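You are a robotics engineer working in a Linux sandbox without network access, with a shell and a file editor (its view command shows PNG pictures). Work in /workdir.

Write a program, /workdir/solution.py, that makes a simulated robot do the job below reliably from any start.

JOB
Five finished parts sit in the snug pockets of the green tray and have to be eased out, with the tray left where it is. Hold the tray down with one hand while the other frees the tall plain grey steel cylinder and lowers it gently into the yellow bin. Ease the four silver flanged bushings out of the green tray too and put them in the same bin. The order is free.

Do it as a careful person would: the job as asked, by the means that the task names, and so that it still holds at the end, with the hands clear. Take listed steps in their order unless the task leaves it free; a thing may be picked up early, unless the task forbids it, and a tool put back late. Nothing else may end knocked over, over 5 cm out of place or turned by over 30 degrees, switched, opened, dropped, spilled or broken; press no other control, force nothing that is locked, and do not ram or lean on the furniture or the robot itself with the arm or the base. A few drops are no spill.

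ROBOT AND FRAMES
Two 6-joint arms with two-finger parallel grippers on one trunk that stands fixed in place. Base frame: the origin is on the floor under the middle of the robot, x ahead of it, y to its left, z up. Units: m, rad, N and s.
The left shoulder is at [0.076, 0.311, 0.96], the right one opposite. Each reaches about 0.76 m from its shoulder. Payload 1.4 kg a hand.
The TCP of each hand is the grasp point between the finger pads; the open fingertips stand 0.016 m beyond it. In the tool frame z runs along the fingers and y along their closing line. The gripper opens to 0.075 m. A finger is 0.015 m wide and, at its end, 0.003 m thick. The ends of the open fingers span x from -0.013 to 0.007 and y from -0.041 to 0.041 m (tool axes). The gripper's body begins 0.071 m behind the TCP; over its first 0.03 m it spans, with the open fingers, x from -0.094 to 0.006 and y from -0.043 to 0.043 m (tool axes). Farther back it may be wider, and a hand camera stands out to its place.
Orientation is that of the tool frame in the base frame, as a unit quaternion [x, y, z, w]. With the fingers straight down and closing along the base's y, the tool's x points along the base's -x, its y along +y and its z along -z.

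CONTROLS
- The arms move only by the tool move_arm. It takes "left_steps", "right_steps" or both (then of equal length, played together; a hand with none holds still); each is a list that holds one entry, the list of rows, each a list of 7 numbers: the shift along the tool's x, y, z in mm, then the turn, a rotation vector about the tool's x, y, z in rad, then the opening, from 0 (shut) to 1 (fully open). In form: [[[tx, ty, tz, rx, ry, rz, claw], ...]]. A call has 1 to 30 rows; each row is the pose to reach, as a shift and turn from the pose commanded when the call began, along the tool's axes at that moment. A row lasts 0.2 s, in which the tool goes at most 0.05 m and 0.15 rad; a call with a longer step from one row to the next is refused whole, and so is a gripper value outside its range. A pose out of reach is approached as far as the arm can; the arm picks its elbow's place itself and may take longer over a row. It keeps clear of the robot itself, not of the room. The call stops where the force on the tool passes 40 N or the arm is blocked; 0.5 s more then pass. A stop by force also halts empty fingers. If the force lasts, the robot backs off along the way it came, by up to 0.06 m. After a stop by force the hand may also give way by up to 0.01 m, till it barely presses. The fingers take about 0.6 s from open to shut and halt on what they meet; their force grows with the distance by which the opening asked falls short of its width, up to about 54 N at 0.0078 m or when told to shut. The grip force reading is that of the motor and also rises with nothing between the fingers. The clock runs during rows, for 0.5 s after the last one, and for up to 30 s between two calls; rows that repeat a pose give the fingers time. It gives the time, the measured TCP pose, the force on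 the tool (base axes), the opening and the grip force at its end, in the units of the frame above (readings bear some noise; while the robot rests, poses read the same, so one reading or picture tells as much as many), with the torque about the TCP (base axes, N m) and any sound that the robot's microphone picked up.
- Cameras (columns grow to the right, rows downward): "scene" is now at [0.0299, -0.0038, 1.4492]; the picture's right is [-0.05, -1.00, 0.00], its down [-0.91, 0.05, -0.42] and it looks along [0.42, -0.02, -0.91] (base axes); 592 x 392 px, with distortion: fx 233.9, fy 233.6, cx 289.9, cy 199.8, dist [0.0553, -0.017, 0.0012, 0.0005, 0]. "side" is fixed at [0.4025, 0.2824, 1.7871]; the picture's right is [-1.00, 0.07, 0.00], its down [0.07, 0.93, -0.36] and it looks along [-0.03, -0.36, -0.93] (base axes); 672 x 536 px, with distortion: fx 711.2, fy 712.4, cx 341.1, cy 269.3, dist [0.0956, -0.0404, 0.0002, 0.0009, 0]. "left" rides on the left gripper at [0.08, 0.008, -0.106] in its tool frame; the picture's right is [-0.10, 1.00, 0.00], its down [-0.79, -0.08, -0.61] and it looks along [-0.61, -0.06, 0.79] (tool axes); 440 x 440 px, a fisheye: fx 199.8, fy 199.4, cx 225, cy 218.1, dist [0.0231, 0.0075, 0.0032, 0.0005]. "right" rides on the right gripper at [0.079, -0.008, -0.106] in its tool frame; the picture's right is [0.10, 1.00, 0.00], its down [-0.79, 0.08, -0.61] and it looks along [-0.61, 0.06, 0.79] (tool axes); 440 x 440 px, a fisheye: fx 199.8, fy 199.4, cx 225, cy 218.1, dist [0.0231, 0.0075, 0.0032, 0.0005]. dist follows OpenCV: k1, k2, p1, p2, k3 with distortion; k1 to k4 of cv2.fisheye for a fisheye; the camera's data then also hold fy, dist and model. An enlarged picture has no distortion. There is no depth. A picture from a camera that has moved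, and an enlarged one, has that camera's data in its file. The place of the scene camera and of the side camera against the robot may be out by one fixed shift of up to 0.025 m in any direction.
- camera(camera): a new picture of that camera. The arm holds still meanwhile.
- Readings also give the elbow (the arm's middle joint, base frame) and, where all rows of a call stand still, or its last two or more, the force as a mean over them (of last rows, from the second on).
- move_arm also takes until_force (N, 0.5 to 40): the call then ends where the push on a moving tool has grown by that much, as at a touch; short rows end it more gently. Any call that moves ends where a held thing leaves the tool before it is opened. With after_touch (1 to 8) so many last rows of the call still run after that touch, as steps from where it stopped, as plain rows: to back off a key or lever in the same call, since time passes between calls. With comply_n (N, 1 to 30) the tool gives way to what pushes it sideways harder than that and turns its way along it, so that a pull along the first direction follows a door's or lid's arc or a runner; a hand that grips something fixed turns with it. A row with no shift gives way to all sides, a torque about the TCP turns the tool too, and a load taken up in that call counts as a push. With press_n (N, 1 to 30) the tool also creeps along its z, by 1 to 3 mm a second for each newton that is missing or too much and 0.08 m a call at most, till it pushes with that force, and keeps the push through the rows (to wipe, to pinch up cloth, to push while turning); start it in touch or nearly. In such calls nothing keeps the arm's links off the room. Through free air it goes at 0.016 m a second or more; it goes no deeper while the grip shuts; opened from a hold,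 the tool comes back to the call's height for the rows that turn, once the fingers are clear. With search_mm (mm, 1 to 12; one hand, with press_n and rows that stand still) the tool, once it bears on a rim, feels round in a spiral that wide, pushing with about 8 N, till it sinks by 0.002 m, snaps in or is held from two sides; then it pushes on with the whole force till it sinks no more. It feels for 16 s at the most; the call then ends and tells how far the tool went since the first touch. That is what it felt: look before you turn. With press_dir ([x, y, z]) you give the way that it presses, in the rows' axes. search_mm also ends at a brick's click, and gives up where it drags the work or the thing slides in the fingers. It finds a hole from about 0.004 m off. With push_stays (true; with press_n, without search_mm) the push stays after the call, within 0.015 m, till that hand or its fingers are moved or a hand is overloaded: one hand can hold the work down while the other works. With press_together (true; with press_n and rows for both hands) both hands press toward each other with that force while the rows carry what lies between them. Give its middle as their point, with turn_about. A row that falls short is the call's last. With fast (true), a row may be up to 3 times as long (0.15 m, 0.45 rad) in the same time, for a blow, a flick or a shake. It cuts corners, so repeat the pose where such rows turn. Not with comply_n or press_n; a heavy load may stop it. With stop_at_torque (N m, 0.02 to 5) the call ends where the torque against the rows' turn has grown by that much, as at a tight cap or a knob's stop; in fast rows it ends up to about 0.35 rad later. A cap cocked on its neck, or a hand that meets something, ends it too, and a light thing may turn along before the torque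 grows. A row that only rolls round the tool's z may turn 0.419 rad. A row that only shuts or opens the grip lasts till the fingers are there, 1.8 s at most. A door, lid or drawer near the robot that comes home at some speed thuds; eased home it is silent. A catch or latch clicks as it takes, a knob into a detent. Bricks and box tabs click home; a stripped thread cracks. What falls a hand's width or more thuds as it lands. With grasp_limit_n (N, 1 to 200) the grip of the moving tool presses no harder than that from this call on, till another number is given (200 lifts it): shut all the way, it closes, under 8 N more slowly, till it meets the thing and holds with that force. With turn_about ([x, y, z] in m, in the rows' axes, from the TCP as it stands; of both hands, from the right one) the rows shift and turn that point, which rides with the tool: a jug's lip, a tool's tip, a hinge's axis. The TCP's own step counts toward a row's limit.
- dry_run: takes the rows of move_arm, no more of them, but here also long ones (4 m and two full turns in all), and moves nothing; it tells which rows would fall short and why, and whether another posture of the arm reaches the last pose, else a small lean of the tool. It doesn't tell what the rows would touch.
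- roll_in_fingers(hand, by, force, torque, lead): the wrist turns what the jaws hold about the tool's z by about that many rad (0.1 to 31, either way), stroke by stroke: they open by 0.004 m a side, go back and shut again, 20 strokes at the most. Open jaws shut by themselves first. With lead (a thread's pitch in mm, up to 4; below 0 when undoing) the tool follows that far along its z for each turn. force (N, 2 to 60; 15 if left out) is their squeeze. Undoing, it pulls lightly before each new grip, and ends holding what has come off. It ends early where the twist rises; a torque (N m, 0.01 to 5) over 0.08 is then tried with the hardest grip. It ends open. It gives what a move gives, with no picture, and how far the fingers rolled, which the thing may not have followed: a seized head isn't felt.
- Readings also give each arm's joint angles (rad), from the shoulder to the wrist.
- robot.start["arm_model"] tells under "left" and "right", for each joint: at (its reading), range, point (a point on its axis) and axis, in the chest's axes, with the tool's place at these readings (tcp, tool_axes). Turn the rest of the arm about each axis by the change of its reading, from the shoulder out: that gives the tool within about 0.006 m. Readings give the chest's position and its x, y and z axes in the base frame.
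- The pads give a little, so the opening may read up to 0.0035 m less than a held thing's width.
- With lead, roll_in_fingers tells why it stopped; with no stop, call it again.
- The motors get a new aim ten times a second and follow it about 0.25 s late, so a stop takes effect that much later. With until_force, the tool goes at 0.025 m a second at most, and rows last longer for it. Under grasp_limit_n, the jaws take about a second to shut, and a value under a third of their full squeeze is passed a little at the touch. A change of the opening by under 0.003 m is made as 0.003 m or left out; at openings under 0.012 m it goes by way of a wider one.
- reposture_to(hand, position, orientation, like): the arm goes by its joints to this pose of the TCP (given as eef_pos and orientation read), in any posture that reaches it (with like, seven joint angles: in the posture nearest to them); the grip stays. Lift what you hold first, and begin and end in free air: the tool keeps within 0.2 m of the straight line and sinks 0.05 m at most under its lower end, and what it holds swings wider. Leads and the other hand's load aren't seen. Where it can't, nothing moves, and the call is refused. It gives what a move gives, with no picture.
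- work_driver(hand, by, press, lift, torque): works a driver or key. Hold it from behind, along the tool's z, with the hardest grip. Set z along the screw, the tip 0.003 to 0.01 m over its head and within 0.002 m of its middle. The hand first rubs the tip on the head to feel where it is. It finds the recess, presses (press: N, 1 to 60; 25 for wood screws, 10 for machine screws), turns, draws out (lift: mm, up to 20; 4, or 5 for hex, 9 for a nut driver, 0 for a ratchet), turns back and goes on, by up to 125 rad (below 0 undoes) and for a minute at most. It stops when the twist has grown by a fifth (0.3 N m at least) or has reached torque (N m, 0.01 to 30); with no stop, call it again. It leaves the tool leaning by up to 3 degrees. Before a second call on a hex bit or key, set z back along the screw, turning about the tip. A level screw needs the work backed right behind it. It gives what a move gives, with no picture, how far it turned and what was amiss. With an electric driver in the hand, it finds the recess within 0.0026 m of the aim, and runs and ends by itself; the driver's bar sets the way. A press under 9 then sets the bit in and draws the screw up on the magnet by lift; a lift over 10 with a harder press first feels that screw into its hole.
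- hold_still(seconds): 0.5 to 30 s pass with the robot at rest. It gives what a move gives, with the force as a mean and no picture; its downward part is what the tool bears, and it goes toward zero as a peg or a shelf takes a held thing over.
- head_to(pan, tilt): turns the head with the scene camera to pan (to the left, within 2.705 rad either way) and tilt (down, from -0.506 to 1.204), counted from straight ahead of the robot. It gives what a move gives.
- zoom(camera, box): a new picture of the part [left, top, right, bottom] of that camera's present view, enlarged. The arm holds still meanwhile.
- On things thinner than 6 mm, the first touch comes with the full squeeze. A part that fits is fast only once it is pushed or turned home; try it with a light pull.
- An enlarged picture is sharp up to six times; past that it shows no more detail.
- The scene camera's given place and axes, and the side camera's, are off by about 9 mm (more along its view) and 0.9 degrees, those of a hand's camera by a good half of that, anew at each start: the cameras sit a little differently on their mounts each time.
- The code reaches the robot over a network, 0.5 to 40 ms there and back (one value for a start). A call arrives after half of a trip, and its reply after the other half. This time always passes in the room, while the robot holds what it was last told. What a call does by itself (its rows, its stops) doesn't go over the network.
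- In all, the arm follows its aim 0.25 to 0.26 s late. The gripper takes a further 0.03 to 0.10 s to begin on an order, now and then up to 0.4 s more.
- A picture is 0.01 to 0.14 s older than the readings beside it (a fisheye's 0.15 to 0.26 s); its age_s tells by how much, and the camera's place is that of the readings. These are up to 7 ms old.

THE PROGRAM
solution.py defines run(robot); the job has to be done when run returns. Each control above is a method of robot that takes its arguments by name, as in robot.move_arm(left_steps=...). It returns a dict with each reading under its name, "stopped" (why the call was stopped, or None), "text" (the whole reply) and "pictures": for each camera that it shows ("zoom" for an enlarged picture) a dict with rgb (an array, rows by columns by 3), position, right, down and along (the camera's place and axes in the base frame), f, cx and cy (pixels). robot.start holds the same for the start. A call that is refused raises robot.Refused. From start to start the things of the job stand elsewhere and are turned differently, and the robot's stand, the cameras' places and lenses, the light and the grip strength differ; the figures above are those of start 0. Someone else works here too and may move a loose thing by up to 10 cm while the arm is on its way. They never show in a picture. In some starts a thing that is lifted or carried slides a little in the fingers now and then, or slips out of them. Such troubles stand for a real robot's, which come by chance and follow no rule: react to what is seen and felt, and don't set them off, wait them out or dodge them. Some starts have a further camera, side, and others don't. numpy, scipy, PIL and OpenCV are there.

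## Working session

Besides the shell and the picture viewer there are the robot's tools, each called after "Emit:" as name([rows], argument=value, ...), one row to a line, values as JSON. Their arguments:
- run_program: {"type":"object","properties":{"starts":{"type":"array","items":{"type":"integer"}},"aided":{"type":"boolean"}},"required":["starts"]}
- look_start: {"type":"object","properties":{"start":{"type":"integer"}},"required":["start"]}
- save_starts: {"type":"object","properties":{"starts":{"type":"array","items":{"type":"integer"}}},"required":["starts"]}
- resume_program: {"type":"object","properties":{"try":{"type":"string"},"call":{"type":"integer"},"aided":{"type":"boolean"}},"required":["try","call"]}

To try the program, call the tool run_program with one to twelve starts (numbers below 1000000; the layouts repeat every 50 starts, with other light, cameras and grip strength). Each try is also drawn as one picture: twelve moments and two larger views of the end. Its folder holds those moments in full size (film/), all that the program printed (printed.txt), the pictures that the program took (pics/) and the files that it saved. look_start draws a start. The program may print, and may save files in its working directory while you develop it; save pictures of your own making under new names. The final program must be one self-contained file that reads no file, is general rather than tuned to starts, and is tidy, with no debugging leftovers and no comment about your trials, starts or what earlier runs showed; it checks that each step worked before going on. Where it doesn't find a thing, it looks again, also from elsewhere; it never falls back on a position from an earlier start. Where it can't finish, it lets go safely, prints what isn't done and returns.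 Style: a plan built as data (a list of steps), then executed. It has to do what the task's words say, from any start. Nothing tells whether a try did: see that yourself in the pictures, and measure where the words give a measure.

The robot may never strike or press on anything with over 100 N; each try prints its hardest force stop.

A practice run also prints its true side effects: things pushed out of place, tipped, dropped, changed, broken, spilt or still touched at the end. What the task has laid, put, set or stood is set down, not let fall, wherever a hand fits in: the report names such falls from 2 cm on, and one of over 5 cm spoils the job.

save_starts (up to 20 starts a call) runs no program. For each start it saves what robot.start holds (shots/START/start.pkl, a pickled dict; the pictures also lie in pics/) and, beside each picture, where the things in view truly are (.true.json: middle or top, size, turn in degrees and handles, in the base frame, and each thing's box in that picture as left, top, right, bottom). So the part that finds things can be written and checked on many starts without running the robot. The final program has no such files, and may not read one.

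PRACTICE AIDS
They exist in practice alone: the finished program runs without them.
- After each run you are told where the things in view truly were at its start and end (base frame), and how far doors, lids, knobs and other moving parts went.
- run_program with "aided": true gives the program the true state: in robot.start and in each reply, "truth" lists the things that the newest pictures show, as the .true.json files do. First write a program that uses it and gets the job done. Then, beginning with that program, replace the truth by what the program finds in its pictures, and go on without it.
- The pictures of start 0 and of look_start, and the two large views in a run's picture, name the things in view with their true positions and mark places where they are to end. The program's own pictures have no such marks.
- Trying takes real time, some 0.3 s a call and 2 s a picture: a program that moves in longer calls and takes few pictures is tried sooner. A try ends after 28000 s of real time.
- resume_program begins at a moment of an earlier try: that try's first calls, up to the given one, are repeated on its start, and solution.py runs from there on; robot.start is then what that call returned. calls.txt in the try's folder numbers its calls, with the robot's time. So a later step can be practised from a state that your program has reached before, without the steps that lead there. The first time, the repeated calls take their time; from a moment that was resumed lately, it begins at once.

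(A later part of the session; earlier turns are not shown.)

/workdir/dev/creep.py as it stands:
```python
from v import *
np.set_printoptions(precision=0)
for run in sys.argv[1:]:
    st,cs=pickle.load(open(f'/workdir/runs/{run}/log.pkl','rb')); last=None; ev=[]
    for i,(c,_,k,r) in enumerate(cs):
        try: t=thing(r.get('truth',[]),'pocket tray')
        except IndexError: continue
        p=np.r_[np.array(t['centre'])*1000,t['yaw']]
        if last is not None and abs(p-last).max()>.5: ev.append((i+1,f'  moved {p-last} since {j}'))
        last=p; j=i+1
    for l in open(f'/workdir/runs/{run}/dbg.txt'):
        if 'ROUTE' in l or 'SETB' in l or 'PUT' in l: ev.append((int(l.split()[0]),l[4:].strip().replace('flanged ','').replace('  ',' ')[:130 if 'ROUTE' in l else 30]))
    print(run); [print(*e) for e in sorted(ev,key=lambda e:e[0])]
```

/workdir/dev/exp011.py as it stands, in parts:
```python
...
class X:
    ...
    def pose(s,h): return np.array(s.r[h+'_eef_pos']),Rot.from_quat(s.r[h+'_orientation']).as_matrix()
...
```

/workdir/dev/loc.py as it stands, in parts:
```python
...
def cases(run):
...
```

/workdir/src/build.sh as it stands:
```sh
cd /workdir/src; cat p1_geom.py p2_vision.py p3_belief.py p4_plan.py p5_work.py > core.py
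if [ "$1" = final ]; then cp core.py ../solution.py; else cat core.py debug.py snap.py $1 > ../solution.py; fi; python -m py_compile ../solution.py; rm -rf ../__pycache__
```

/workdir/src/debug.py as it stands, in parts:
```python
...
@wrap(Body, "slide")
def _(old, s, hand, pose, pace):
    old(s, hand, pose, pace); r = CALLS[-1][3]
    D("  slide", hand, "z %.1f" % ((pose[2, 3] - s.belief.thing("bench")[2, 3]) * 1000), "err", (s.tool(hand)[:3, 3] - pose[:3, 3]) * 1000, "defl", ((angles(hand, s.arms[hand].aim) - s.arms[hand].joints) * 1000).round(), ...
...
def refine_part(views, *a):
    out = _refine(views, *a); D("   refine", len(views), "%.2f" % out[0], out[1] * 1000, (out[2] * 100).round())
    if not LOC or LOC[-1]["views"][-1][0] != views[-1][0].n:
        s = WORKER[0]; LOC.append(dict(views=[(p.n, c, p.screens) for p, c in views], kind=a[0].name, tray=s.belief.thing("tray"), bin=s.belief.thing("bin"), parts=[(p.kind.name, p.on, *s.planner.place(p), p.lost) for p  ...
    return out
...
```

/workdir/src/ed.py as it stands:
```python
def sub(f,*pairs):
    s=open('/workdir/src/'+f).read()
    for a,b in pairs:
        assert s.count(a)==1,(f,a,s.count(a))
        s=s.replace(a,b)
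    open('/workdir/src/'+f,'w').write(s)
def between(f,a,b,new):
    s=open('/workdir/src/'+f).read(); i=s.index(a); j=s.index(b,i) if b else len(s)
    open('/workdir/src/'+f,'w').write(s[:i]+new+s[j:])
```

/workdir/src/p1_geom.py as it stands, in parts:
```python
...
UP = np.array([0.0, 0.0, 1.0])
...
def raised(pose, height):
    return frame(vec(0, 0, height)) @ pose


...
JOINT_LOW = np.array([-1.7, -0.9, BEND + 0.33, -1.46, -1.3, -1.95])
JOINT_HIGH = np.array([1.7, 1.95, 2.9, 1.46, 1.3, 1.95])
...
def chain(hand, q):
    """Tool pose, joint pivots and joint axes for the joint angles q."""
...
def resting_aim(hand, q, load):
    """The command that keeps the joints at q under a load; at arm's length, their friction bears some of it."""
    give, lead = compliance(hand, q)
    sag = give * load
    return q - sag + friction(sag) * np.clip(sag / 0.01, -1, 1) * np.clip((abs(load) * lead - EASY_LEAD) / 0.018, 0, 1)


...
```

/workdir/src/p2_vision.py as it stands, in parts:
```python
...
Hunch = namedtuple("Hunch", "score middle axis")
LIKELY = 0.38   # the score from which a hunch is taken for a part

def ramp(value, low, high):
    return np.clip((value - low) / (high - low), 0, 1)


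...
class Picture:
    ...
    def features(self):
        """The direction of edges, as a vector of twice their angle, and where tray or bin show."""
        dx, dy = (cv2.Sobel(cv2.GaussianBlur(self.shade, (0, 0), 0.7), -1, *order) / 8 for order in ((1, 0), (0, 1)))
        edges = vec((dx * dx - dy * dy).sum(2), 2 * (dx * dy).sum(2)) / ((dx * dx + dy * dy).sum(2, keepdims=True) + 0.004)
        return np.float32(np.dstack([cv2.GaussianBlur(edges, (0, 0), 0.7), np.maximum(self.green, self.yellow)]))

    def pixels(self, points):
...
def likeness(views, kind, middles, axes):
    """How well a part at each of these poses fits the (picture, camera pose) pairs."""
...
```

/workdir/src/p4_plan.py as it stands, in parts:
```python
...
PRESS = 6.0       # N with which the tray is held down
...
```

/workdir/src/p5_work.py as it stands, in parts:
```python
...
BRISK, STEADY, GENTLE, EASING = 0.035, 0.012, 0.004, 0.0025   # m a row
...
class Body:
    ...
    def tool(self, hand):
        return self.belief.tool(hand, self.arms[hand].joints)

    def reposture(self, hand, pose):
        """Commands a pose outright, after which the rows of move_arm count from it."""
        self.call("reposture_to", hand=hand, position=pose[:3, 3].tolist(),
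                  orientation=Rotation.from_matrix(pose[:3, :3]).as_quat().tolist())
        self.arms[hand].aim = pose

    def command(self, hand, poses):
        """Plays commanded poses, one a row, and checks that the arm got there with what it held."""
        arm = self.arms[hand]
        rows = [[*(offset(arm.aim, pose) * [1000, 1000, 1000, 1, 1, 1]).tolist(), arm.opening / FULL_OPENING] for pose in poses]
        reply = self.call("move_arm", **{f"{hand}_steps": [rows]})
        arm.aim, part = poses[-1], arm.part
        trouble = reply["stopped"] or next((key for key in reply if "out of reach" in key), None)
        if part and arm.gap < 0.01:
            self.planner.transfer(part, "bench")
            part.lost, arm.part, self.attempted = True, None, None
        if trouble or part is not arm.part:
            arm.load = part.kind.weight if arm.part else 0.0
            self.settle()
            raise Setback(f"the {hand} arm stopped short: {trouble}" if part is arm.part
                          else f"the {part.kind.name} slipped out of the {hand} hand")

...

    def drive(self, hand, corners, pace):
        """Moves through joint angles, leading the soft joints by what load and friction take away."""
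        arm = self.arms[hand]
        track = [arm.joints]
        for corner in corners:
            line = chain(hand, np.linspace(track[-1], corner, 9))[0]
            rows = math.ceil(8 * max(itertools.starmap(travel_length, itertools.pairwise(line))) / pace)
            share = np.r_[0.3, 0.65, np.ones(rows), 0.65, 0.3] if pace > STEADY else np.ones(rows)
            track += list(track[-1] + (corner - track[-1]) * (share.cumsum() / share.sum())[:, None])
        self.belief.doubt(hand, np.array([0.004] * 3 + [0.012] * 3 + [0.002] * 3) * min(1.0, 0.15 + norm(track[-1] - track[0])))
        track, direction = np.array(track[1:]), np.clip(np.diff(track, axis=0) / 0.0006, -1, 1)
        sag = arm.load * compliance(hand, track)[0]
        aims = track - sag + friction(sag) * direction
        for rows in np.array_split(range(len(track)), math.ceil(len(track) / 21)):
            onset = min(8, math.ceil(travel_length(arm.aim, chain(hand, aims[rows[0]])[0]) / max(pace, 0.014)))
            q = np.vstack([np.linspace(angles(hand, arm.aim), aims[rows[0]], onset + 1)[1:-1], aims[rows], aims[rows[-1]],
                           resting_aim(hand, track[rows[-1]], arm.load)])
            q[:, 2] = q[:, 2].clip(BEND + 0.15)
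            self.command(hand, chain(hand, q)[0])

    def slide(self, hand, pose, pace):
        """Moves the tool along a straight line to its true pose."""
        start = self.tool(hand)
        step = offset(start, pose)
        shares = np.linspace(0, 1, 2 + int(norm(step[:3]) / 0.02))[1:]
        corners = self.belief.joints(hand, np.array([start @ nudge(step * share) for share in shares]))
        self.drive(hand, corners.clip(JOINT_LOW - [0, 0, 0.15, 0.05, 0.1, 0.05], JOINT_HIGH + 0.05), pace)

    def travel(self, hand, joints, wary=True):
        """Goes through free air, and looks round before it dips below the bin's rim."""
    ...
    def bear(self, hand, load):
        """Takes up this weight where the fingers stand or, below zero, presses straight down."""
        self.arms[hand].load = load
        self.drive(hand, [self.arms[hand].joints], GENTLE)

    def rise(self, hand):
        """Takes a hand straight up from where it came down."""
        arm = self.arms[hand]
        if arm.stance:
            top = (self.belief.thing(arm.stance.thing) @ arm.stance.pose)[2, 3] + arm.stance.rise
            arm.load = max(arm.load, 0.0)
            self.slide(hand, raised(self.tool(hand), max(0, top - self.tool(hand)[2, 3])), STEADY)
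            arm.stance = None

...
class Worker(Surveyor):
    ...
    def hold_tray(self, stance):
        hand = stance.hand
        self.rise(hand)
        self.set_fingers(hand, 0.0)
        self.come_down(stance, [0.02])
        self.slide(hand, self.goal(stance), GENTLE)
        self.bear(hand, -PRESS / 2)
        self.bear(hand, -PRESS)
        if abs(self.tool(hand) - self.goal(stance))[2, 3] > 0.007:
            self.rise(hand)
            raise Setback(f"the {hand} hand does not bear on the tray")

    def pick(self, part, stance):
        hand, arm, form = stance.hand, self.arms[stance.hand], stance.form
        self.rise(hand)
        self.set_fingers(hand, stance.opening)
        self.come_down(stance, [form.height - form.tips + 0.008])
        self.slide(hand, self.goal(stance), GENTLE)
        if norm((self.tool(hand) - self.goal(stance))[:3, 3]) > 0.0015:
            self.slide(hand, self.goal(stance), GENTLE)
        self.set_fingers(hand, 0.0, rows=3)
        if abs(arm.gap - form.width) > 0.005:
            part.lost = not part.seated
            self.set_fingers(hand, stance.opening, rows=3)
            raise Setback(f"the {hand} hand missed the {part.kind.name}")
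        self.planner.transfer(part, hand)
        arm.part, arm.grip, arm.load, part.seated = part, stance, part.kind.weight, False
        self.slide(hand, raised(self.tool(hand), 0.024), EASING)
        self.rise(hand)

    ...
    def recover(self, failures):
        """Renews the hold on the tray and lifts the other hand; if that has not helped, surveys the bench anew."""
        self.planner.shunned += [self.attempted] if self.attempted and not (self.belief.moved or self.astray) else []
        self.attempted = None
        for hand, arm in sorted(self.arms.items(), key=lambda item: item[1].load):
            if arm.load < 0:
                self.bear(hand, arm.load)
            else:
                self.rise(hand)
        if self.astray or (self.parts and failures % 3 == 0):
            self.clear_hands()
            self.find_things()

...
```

Emit:
resume_program(try="026_start34", call=104, aided=true)

```text
start 34: the program ran to its end; ended at 199 s after 5 calls; force stops 0; side effects: sample is still touched; picture: runs/028_start34/film.png
truly, at the start (base frame, m): pocket tray middle [0.252, 0.413, 0.723], turned -45.0 degrees; steel blank middle [0.287, 0.342, 0.749], turned -45.0 degrees; parts bin middle [0.487, 0.066, 0.777], turned -158.0 degrees; flanged bushing middle [0.216, 0.413, 0.732], turned -45.0 degrees; flanged bushing middle [0.252, 0.449, 0.732], turned -45.0 degrees; flanged bushing middle [0.287, 0.413, 0.732], turned -45.0 degrees; flanged bushing middle [0.216, 0.484, 0.732], turned -45.0 degrees; marker pen middle [0.549, 0.512, 0.724], turned -37.0 degrees
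truly, at the end (base frame, m): pocket tray middle [0.252, 0.413, 0.723], turned -45.0 degrees; steel blank middle [0.476, 0.15, 0.749], turned -65.0 degrees; parts bin middle [0.487, 0.066, 0.777], turned -158.0 degrees; flanged bushing middle [0.216, 0.413, 0.732], turned -45.0 degrees; flanged bushing middle [0.252, 0.449, 0.732], turned -45.0 degrees; flanged bushing middle [0.286, 0.411, 0.786], turned -45.0 degrees; flanged bushing middle [0.216, 0.484, 0.732], turned -45.0 degrees; marker pen middle [0.549, 0.512, 0.724], turned -37.0 degrees; hex key middle [0.605, 0.54, 0.717], turned -57.0 degrees; reject tray middle [0.108, 0.75, 0.735], turned -45.0 degrees; bench scale middle [0.697, 0.258, 0.724], turned -45.0 degrees; bench scale tare button middle [0.675, 0.158, 0.734], slid to -0.0 (shut 0.0, open 0.002)
truly, parts that move: bench scale tare button slides from 0 (shut) to 2 (open) mm: -0 at the start, -0 to -0 on the way, -0 at the end; gauge lifting lever turns from 0 (shut) to 60 (open) degrees: 0 at the start, 0 to 0 on the way, 0 at the end; gauge power button slides from 0 (shut) to 3 (open) mm: -0 at the start, -0 to -0 on the way, -0 at the end; gauge plunger slides from 0 (shut) to 21 (open) mm: -0 at the start, -0 to -0 on the way, -0 at the end
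([0.252, 0.413, 0.723], -45.0) [284.7 307.3 739.3] None
([0.252, 0.413, 0.723], -45.0) [284.5 308.1 741.2] [1.4, 2.9, 2.7]
([0.252, 0.413, 0.723], -45.0) [284.8 308.7 742.1] [-0.7, -2.8, 0.4]
([0.252, 0.413, 0.723], -45.0) [284.3 307.9 749.7] [-2.2, -3.7, 0.6]
([0.252, 0.413, 0.723], -45.0) [284.7 306.8 792.8] [3.0, 4.1, -1.5]
```

```bash
cd /workdir/src && cat > /tmp/e.py <<'EOF'
from ed import *
sub('p2_vision.py',
('''        return np.float32(np.dstack([cv2.GaussianBlur(edges, (0, 0), 0.7), np.maximum(self.green, self.yellow)]))
''','''        vivid = ramp(self.rgb[..., 1] - self.rgb[..., 2], 55, 80)   # steel that mirrors the bin is duller
        return np.float32(np.dstack([cv2.GaussianBlur(edges, (0, 0), 0.7), np.maximum(self.green, self.yellow * vivid)]))
'''),('LIKELY = 0.38','LIKELY = 0.4'))
sub('p5_work.py',
('''    def drive(self, hand, corners, pace):''','''    def drive(self, hand, corners, paces):'''),
('''        for corner in corners:
''','''        for corner, pace in zip(corners, np.broadcast_to(paces, len(corners))):
'''),
('''    def slide(self, hand, pose, pace):
        """Moves the tool along a straight line to its true pose."""
''','''    def slide(self, hand, pose, pace, first=np.inf):
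        """Moves the tool along a straight line to its true pose, gathering pace from the first."""
'''),
('''        self.drive(hand, corners.clip(JOINT_LOW - [0, 0, 0.15, 0.05, 0.1, 0.05], JOINT_HIGH + 0.05), pace)
''','''        self.drive(hand, corners.clip(JOINT_LOW - [0, 0, 0.15, 0.05, 0.1, 0.05], JOINT_HIGH + 0.05),
                   np.minimum(pace, first * 2.0 ** np.arange(len(corners))))
'''),
('''        self.arms[hand].load = load
        self.drive(hand, [self.arms[hand].joints], GENTLE)
''','''        arm = self.arms[hand]
        for arm.load in np.linspace(arm.load, load, 2 + int(abs(load - arm.load) / 4))[1:]:
            self.drive(hand, [arm.joints], GENTLE)
'''),
('''        """Takes a hand straight up from where it came down."""''','''        """Eases a hand straight up from where it came down."""'''),
('''            arm.load = max(arm.load, 0.0)
            self.slide(hand, raised(self.tool(hand), max(0, top - self.tool(hand)[2, 3])), STEADY)
''','''            if arm.load < 0:
                self.bear(hand, 0.0)
            self.slide(hand, raised(self.tool(hand), max(0, top - self.tool(hand)[2, 3])), STEADY, first=EASING)
'''),
('''        self.bear(hand, -PRESS / 2)
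''',''),
('''        self.slide(hand, raised(self.tool(hand), 0.024), EASING)
''',''))
EOF
PYTHONPATH=. python /tmp/e.py; sed -i 's/def _(old, s, hand, pose, pace):/def _(old, s, hand, pose, pace, **k):/; s/old(s, hand, pose, pace); r/old(s, hand, pose, pace, **k); r/' debug.py; bash build.sh; cd ../dev; cat > loc3.py <<'EOF'
from loc import *
for run in sys.argv[1:]:
    for c in cases(run):
        if len(c['views'])<2: continue
        h=refine_part(c['views'],c['kind'],c['true'],UP,.004*np.eye(3),.3)
        print(run,c['n'],c['kind'].name[0],c['tilt'],'%.2f'%h.score,(h.middle-c['true'])*1000,['%.2f'%likeness([v],c['kind'],h.middle[None],h.axis[None])[0] for v in c['views']])
EOF
python loc3.py 025_start0 025_start25 026_start42 026_start34 026_start62 2>&1 | tail -40
```

```text
025_start0 67 s 0 0.63 [ 0.2 -0.4 -1.2] ['0.73', '0.71', '0.44']
025_start0 147 f 1 0.70 [1.  0.9 0.1] ['0.71', '0.72', '0.69']
025_start0 228 f 0 0.67 [1.3 0.7 0.2] ['0.69', '0.71', '0.61']
025_start0 304 f 16 0.51 [0.3 0.1 1.5] ['0.61', '0.44', '0.48']
025_start0 351 f 16 0.55 [0.9 0.  0.7] ['0.62', '0.56', '0.47']
025_start0 468 f 17 0.59 [ 0.  0. -0.] ['0.68', '0.55', '0.54']
025_start25 63 s 0 0.73 [1.  0.7 0.5] ['0.71', '0.73', '0.74']
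025_start25 157 f 20 0.60 [1.  0.9 0.1] ['0.49', '0.64', '0.68']
025_start25 250 f 17 0.67 [ 0.7  0.9 -0.3] ['0.65', '0.65', '0.69']
025_start25 348 f 0 0.57 [-0.1  0.2 -0. ] ['0.64', '0.57', '0.50']
025_start25 397 f 16 0.52 [0.5 0.7 0.3] ['0.56', '0.51', '0.48']
025_start25 484 f 0 0.59 [ 1.   0.4 -0.5] ['0.62', '0.63', '0.51']
026_start42 142 f 17 0.53 [ 0.   0.7 -0.3] ['0.61', '0.53', '0.45']
026_start42 250 f 0 0.52 [-0.7  0.2 -0.1] ['0.63', '0.41', '0.52']
026_start42 299 f 16 0.51 [ 0.1 -0.1 -0.1] ['0.53', '0.60', '0.42']
026_start34 196 f 0 0.61 [ 1.1  1.4 -3.1] ['0.60', '0.62']
026_start62 66 s 17 0.55 [ 0.3  0.1 -0.3] ['0.53', '0.60', '0.53']
026_start62 116 s 0 0.58 [-3.  -2.4  4.3] ['0.73', '0.79', '0.22']
026_start62 134 s 0 0.59 [ 0.1 -3.   1. ] ['0.85', '0.83', '0.08']
026_start62 140 s 0 0.48 [-3.2  1.5 -2.5] ['0.74', '0.01', '0.69']
026_start62 188 s 0 0.56 [-1.3  2.9 -2.2] ['0.83', '0.06', '0.79']
026_start62 203 s 0 0.23 [-3.9 -2.1 -7.2] ['0.31', '-0.02', '0.41']
026_start62 216 s 0 0.16 [-6.2 -2.6  6.9] ['0.75', '-0.38', '0.11']
026_start62 231 s 0 0.07 [  6.2  -1.5 -11.2] ['0.50', '-0.36']
026_start62 240 s 0 0.08 [ 1.5 -0.3 -7.5] ['0.47', '-0.31']
026_start62 264 s 0 0.50 [ 0.8  1.8 -5.6] ['0.22', '0.75', '0.54']
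026_start62 280 s 0 0.62 [ 0.2 -0.  -2.5] ['0.80', '0.79', '0.28']
026_start62 386 f 0 0.53 [-0.4  0.7 -0.6] ['0.67', '0.72', '0.20']
```

```bash
cd /workdir/src; bash build.sh; grep -n "def rise" -A12 p5_work.py; grep -n "def command" -A22 p5_work.py; tail -5 ../solution.py; ls ../runs | tail -4
```

```text
125:    def rise(self, hand):
126-        """Eases a hand straight up from where it came down."""
127-        arm = self.arms[hand]
128-        if arm.stance:
129-            top = (self.belief.thing(arm.stance.thing) @ arm.stance.pose)[2, 3] + arm.stance.rise
130-            if arm.load < 0:
131-                self.bear(hand, 0.0)
132-            self.slide(hand, raised(self.tool(hand), max(0, top - self.tool(hand)[2, 3])), STEADY, first=EASING)
133-            arm.stance = None
134-
135-    def park(self, hand):
136-        self.rise(hand)
137-        joints = angles(hand, rest_pose(hand))
58:    def command(self, hand, poses):
59-        """Plays commanded poses, one a row, and checks that the arm got there with what it held."""
60-        arm = self.arms[hand]
61-        rows = [[*(offset(arm.aim, pose) * [1000, 1000, 1000, 1, 1, 1]).tolist(), arm.opening / FULL_OPENING] for pose in poses]
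62-        reply = self.call("move_arm", **{f"{hand}_steps": [rows]})
63-        arm.aim, part = poses[-1], arm.part
64-        trouble = reply["stopped"] or next((key for key in reply if "out of reach" in key), None)
65-        if part and arm.gap < 0.01:
66-            self.planner.transfer(part, "bench")
67-            part.lost, arm.part, self.attempted = True, None, None
68-        if trouble or part is not arm.part:
69-            arm.load = part.kind.weight if arm.part else 0.0
70-            self.settle()
71-            raise Setback(f"the {hand} arm stopped short: {trouble}" if part is arm.part
72-                          else f"the {part.kind.name} slipped out of the {hand} hand")
73-
74-    def settle(self):
75-        """After a stop, which resets what both arms were told, tells them to stay where they are."""
76-        for hand, arm in self.arms.items():
77-            self.reposture(hand, chain(hand, resting_aim(hand, arm.joints, max(arm.load, 0.0)))[0])
78-
79-    def drive(self, hand, corners, paces):
80-        """Moves through joint angles, leading the soft joints by what load and friction take away."""
    s.planner = Planner(s.belief, s.arms, s.parts); s.planner.bench_spots = d["spots"]; s.planner.fence_off_background()
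    s.attempted, s.astray = None, False; s.overview = s.picture("scene"); return s
SNAPS = []
@wrap(Body, "call")
def _(old, s, *a, **k): SNAPS.append(snapshot(s)); return old(s, *a, **k)
026_start44
026_start62
027_start34
028_start34
```

```bash
cd /workdir/src && cat > /tmp/e.py <<'EOF'
from ed import *
sub('p5_work.py',
('''        for hand, arm in self.arms.items():
            self.reposture(hand, chain(hand, resting_aim(hand, arm.joints, max(arm.load, 0.0)))[0])
''','''        for hand, arm in self.arms.items():
            arm.aim = chain(hand, arm.joints)[0]
            with contextlib.suppress(Setback):
                self.reposture(hand, chain(hand, resting_aim(hand, arm.joints, max(arm.load, 0.0)))[0])
'''))
EOF
PYTHONPATH=. python /tmp/e.py; bash build.sh
```

```text
(no output)
```

Emit:
run_program(starts=[54,56,60,66,69,76], aided=true)

```text
start 54: the program ran to its end; ended at 514 s after 259 calls; force stops 0; side effects: none; picture: runs/029_start54/film.png
truly, at the start (base frame, m): pocket tray middle [0.57, 0.175, 0.723], turned -90.0 degrees; steel blank middle [0.545, 0.099, 0.749], turned -90.0 degrees; parts bin middle [0.525, -0.176, 0.777], turned -93.0 degrees; flanged bushing middle [0.545, 0.2, 0.732], turned -90.0 degrees; flanged bushing middle [0.595, 0.2, 0.732], turned -90.0 degrees; flanged bushing middle [0.595, 0.15, 0.732], turned -90.0 degrees; flanged bushing middle [0.595, 0.251, 0.732], turned -90.0 degrees; bench scale tare button middle [0.689, -0.315, 0.734], slid to -0.0 (shut 0.0, open 0.002); bench scale middle [0.775, -0.26, 0.724], turned -90.0 degrees
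truly, at the end (base frame, m): pocket tray middle [0.568, 0.175, 0.723], turned -90.0 degrees; steel blank middle [0.596, -0.179, 0.749], turned -164.0 degrees; parts bin middle [0.525, -0.176, 0.777], turned -93.0 degrees; flanged bushing middle [0.507, -0.216, 0.732], turned -75.0 degrees; flanged bushing middle [0.463, -0.215, 0.732], turned -72.0 degrees; flanged bushing middle [0.473, -0.133, 0.732], turned -135.0 degrees; flanged bushing middle [0.492, -0.174, 0.732], turned -72.0 degrees
truly, parts that move: bench scale tare button slides from 0 (shut) to 2 (open) mm: -0 at the start, -0 to -0 on the way, -0 at the end; gauge lifting lever turns from 0 (shut) to 60 (open) degrees: 0 at the start, 0 to 0 on the way, 0 at the end; gauge power button slides from 0 (shut) to 3 (open) mm: -0 at the start, -0 to -0 on the way, -0 at the end; gauge plunger slides from 0 (shut) to 21 (open) mm: -0 at the start, -0 to -0 on the way, -0 at the end
All five parts are in the bin.

start 56: the program ran to its end; ended at 486 s after 292 calls; force stops 0; side effects: none; picture: runs/029_start56/film.png
truly, at the start (base frame, m): pocket tray middle [0.57, 0.07, 0.723], turned -90.0 degrees; steel blank middle [0.545, -0.006, 0.749], turned -90.0 degrees; parts bin middle [0.497, -0.228, 0.777], turned 154.0 degrees; flanged bushing middle [0.545, 0.095, 0.732], turned -90.0 degrees; flanged bushing middle [0.595, 0.095, 0.732], turned -90.0 degrees; flanged bushing middle [0.595, 0.045, 0.732], turned -90.0 degrees; flanged bushing middle [0.595, 0.146, 0.732], turned -90.0 degrees
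truly, at the end (base frame, m): pocket tray middle [0.569, 0.069, 0.723], turned -90.0 degrees; steel blank middle [0.491, -0.243, 0.749], turned -127.0 degrees; parts bin middle [0.497, -0.228, 0.777], turned 154.0 degrees; flanged bushing middle [0.531, -0.208, 0.732], turned -80.0 degrees; flanged bushing middle [0.536, -0.153, 0.732], turned -47.0 degrees; flanged bushing middle [0.465, -0.296, 0.732], turned -69.0 degrees; flanged bushing middle [0.485, -0.168, 0.732], turned -140.0 degrees
truly, parts that move: bench scale tare button slides from 0 (shut) to 2 (open) mm: -0 at the start, -0 to -0 on the way, -0 at the end; gauge lifting lever turns from 0 (shut) to 60 (open) degrees: 0 at the start, 0 to 0 on the way, 0 at the end; gauge power button slides from 0 (shut) to 3 (open) mm: -0 at the start, -0 to -0 on the way, -0 at the end
All five parts are in the bin.

start 60: the program ran to its end; ended at 787 s after 414 calls; force stops 0; side effects: none; picture: runs/029_start60/film.png
truly, at the start (base frame, m): pocket tray middle [0.57, 0.245, 0.723], turned -90.0 degrees; steel blank middle [0.545, 0.169, 0.749], turned -90.0 degrees; parts bin middle [0.491, -0.125, 0.777], turned 23.0 degrees; flanged bushing middle [0.545, 0.27, 0.732], turned -90.0 degrees; flanged bushing middle [0.595, 0.27, 0.732], turned -90.0 degrees; flanged bushing middle [0.595, 0.22, 0.732], turned -90.0 degrees; flanged bushing middle [0.595, 0.321, 0.732], turned -90.0 degrees; bench scale tare button middle [0.689, -0.315, 0.734], slid to -0.0 (shut 0.0, open 0.002); bench scale middle [0.775, -0.26, 0.724], turned -90.0 degrees
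truly, at the end (base frame, m): pocket tray middle [0.568, 0.242, 0.723], turned -90.0 degrees; steel blank middle [0.462, -0.047, 0.749], turned -32.0 degrees; parts bin middle [0.491, -0.125, 0.777], turned 23.0 degrees; flanged bushing middle [0.474, -0.115, 0.732], turned 142.0 degrees; flanged bushing middle [0.524, -0.201, 0.732], turned 132.0 degrees; flanged bushing middle [0.523, -0.146, 0.732], turned -59.0 degrees; flanged bushing middle [0.472, -0.169, 0.732], turned -143.0 degrees
truly, parts that move: bench scale tare button slides from 0 (shut) to 2 (open) mm: -0 at the start, -0 to -0 on the way, -0 at the end; gauge lifting lever turns from 0 (shut) to 60 (open) degrees: 0 at the start, 0 to 0 on the way, 0 at the end; gauge power button slides from 0 (shut) to 3 (open) mm: -0 at the start, -0 to -0 on the way, -0 at the end; gauge plunger slides from 0 (shut) to 21 (open) mm: -0 at the start, -0 to -0 on the way, -0 at the end
put part 1 of 5 into the bin: the right hand does not see the tray
All five parts are in the bin.

start 66: the program ran to its end; ended at 474 s after 256 calls; force stops 0; side effects: none; picture: runs/029_start66/film.png
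truly, at the start (base frame, m): pocket tray middle [0.52, 0.214, 0.723], turned -90.0 degrees; steel blank middle [0.495, 0.138, 0.749], turned -90.0 degrees; parts bin middle [0.553, -0.052, 0.777], turned 87.0 degrees; flanged bushing middle [0.495, 0.239, 0.732], turned -90.0 degrees; flanged bushing middle [0.545, 0.239, 0.732], turned -90.0 degrees; flanged bushing middle [0.545, 0.189, 0.732], turned -90.0 degrees; flanged bushing middle [0.545, 0.29, 0.732], turned -90.0 degrees; bench scale tare button middle [0.639, -0.315, 0.734], slid to -0.0 (shut 0.0, open 0.002); bench scale middle [0.725, -0.26, 0.724], turned -90.0 degrees
truly, at the end (base frame, m): pocket tray middle [0.519, 0.214, 0.723], turned -90.0 degrees; steel blank middle [0.538, -0.048, 0.749], turned -19.0 degrees; parts bin middle [0.553, -0.052, 0.777], turned 86.0 degrees; flanged bushing middle [0.635, -0.056, 0.735], turned -140.0 degrees; flanged bushing middle [0.62, -0.096, 0.732], turned -90.0 degrees; flanged bushing middle [0.593, -0.035, 0.732], turned -140.0 degrees; flanged bushing middle [0.487, -0.064, 0.732], turned -64.0 degrees
truly, parts that move: bench scale tare button slides from 0 (shut) to 2 (open) mm: -0 at the start, -0 to -0 on the way, -0 at the end; gauge lifting lever turns from 0 (shut) to 60 (open) degrees: 0 at the start, 0 to 0 on the way, 0 at the end; gauge power button slides from 0 (shut) to 3 (open) mm: -0 at the start, -0 to -0 on the way, -0 at the end; gauge plunger slides from 0 (shut) to 21 (open) mm: -0 at the start, -0 to -0 on the way, -0 at the end
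All five parts are in the bin.

start 69: the program ran to its end; ended at 531 s after 297 calls; force stops 0; side effects: none; picture: runs/029_start69/film.png
truly, at the start (base frame, m): pocket tray middle [0.57, 0.048, 0.723], turned -90.0 degrees; steel blank middle [0.545, -0.028, 0.749], turned -90.0 degrees; parts bin middle [0.537, -0.205, 0.777], turned -10.0 degrees; flanged bushing middle [0.545, 0.073, 0.732], turned -90.0 degrees; flanged bushing middle [0.595, 0.073, 0.732], turned -90.0 degrees; flanged bushing middle [0.595, 0.023, 0.732], turned -90.0 degrees; flanged bushing middle [0.595, 0.124, 0.732], turned -90.0 degrees
truly, at the end (base frame, m): pocket tray middle [0.569, 0.049, 0.723], turned -91.0 degrees; steel blank middle [0.551, -0.123, 0.749], turned 21.0 degrees; parts bin middle [0.537, -0.205, 0.777], turned -10.0 degrees; flanged bushing middle [0.507, -0.265, 0.732], turned -140.0 degrees; flanged bushing middle [0.554, -0.24, 0.732], turned -70.0 degrees; flanged bushing middle [0.543, -0.172, 0.732], turned -31.0 degrees; flanged bushing middle [0.566, -0.295, 0.732], turned 162.0 degrees
truly, parts that move: bench scale tare button slides from 0 (shut) to 2 (open) mm: -0 at the start, -0 to -0 on the way, -0 at the end; gauge lifting lever turns from 0 (shut) to 60 (open) degrees: 0 at the start, 0 to 0 on the way, 0 at the end; gauge plunger slides from 0 (shut) to 21 (open) mm: -0 at the start, -0 to -0 on the way, -0 at the end; gauge power button slides from 0 (shut) to 3 (open) mm: -0 at the start, -0 to -0 on the way, -0 at the end
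put part 3 of 5 into the bin: the flanged bushing slipped out of the right hand
All five parts are in the bin.

start 76: the program ran to its end; ended at 465 s after 237 calls; force stops 0; side effects: none; picture: runs/029_start76/film.png
truly, at the start (base frame, m): pocket tray middle [0.52, 0.117, 0.723], turned -90.0 degrees; steel blank middle [0.495, 0.041, 0.749], turned -90.0 degrees; parts bin middle [0.446, -0.15, 0.777], turned 21.0 degrees; flanged bushing middle [0.495, 0.142, 0.732], turned -90.0 degrees; flanged bushing middle [0.545, 0.142, 0.732], turned -90.0 degrees; flanged bushing middle [0.545, 0.092, 0.732], turned -90.0 degrees; flanged bushing middle [0.545, 0.193, 0.732], turned -90.0 degrees; bench scale tare button middle [0.639, -0.365, 0.734], slid to -0.0 (shut 0.0, open 0.002); bench scale middle [0.725, -0.31, 0.724], turned -90.0 degrees
truly, at the end (base frame, m): pocket tray middle [0.518, 0.115, 0.723], turned -91.0 degrees; steel blank middle [0.422, -0.071, 0.749], turned 52.0 degrees; parts bin middle [0.446, -0.15, 0.777], turned 21.0 degrees; flanged bushing middle [0.506, -0.18, 0.732], turned 134.0 degrees; flanged bushing middle [0.458, -0.159, 0.732], turned -78.0 degrees; flanged bushing middle [0.436, -0.114, 0.732], turned -9.0 degrees; flanged bushing middle [0.458, -0.228, 0.732], turned -101.0 degrees
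truly, parts that move: bench scale tare button slides from 0 (shut) to 2 (open) mm: -0 at the start, -0 to -0 on the way, -0 at the end; gauge lifting lever turns from 0 (shut) to 60 (open) degrees: 0 at the start, 0 to 0 on the way, 0 at the end; gauge power button slides from 0 (shut) to 3 (open) mm: -0 at the start, -0 to -0 on the way, -0 at the end; gauge plunger slides from 0 (shut) to 21 (open) mm: -0 at the start, -0 to -0 on the way, -0 at the end
All five parts are in the bin.
```

```bash
cd /workdir/dev; python creep.py 029_start60 029_start66 | cut -c1-140; grep -B8 -A3 "does not see" ../runs/029_start60/dbg.txt | cut -c1-250; python v.py 029_start60 "not ok"
```

```text
029_start60
31 ROUTE steel cylinder tray | left tray [75.8 25.2 4. ] tilt 25 side 0 cost 2.2 | right tray [-75.8 25.2  4. ] tilt 55 side 0 cost 8
47 SETBACK the right hand does no
49 ROUTE steel cylinder tray | left tray [75.8 25.2 4. ] tilt 25 side 0 cost 0.7 | right tray [-75.8 25.2  4. ] tilt 48 side 0 cost 9
64   moved [1. 0. 0. 0.] since 63
81 PUT steel cylinder right bin [
82 ROUTE bushing tray | right tray [-75.8 25.2  4. ] tilt 52 side -45 cost 6.2 | left tray [-25.2 -25.2  4. ] tilt 30 side 0 cost 2.1
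97   moved [-1.  0.  0.  0.] since 96
109   moved [ 0. -1.  0.  0.] since 108
133 PUT bushing left bench [529.4 
134 ROUTE bushing bench | right bench [530.7 85.8  0. ] tilt 30 side 0 cost 1.6 | right bin [ 20.5 -33.  4. ] tilt 30 side -10 cost 1.
169 PUT bushing right bin [ 20.5 -
170 ROUTE bushing tray | right tray [-75.8 25.2  4. ] tilt 45 side 31 cost 6.5 | left tray [25.2 25.2 4. ] tilt 30 side 0 cost 1.9 | l
183   moved [-1. -1.  0. -1.] since 182
214 PUT bushing left bench [529.4 
215 ROUTE bushing bench | right bench [530.7 85.3  0. ] tilt 30 side 0 cost 1.7 | right bin [-20.5 16.5  4. ] tilt 30 side 0 cost 1.4 
250 PUT bushing right bin [-20.5 1
251 ROUTE bushing tray | right tray [-75.8 25.2  4. ] tilt 52 side -45 cost 6.0 | left tray [ 25.2 -25.2  4. ] tilt 30 side 0 cost 2.2
295 PUT bushing left bench [529.4 
296 ROUTE bushing bench | right bench [530.5 85.1  0. ] tilt 30 side 0 cost 1.7 | right bin [ 0. -82.5  4. ] tilt 30 side 0 cost 1.6 1
333 PUT bushing right bin [ 0. -82
334 ROUTE bushing tray | right tray [-75.8 25.2  4. ] tilt 45 side 0 cost 5.7 | left tray [ 75.8 -25.2  4. ] tilt 30 side 0 cost 1.9 |
357   moved [-1.  0.  0.  1.] since 356
359   moved [ 0. -1.  0.  0.] since 358
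379 PUT bushing left bench [529.4 
380 ROUTE bushing bench | right bench [530.  86.9  0. ] tilt 30 side 0 cost 1.6 | right bin [-41. -33.  4.] tilt 30 side 0 cost 2.0 1.
413 PUT bushing right bin [-41. -3
029_start66
32 ROUTE steel cylinder tray | left tray [75.8 25.2 4. ] tilt 25 side 0 cost 2.4 | right tray [-75.8 25.2  4. ] tilt 40 side 0 cost 2
76 PUT steel cylinder right bin [
77 ROUTE bushing tray | left tray [75.8 25.2 4. ] tilt 25 side 0 cost 1.4 | right tray [-25.2 -25.2  4. ] tilt 55 side 0 cost 4.0 | r
107 PUT bushing right bin [ 20.5 -
108 ROUTE bushing tray | right tray [-75.8 25.2  4. ] tilt 35 side 25 cost 3.6 | left tray [ 25.2 -25.2  4. ] tilt 40 side 0 cost 2.9 
124   moved [-1.  0.  0.  0.] since 123
160 PUT bushing left bin [-41. -66
161 ROUTE bushing tray | left tray [75.8 25.2 4. ] tilt 25 side -24 cost 4.1 | right tray [25.2 25.2 4. ] tilt 55 side 0 cost 3.5 | ri
203 PUT bushing right bin [ 0. -82
204 ROUTE bushing tray | right tray [-75.8 25.2  4. ] tilt 35 side 0 cost 3.0 | left tray [ 75.8 -25.2  4. ] tilt 30 side 0 cost 1.8 |
254 PUT bushing left bin [-20.5 66
 37   slide left z 40.2 err [-0.1  1.3  0.9] defl [-2.  4. -4.  2. -1.  2.] F [7.0, 0.7, -1.6] gap 0.0
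 38    learn left tray True 101 0.86 news [-1.2  0.5  0.1] left [-0.1  0.   0. ] thing [ 0.3  0.2 -0.2]
 39   slide left z 20.2 err [-1.2  0.7  1.2] defl [-1.  5. -3. -5. -1. -4.] F [-3.6, -0.9, 1.9] gap 0.0
 44  travel right t 81.8 err [ 0.3 -0.7  1.3] gap 0.06
 45    learn scene tray True 70 0.91 news [-4.2 -1.5 -8. ] left [-4.1 -1.3 -8. ] thing [-0.1 -0.1 -0. ]
 45    learn scene bin True 64 0.98 news [-15.    5.5  -2.5] left [-14.6   5.3  -2.2] thing [-0.  -0.1  0. ]
 46    NOT SEEN right tray
 47    NOT SEEN right bin
 47 SETBACK the right hand does not see the tray
 49    learn scene tray True 70 0.91 news [-3.9 -1.9 -7.1] left [-3.8 -1.7 -7.1] thing [-0. -0.  0.]
 49    learn scene bin True 63 0.98 news [-14.3   4.   -1.3] left [-14.    3.8  -1.1] thing [-0.  -0.1  0. ]
 49 ROUTE steel cylinder tray | left tray [75.8 25.2  4. ] tilt 25 side 0 cost 0.7 | right tray [-75.8  25.2   4. ] tilt 48 side 0 cost 9.3 | right bin [ 0.  82.5  4. ] tilt 48 side 0 cost 7.1 3.7s
```

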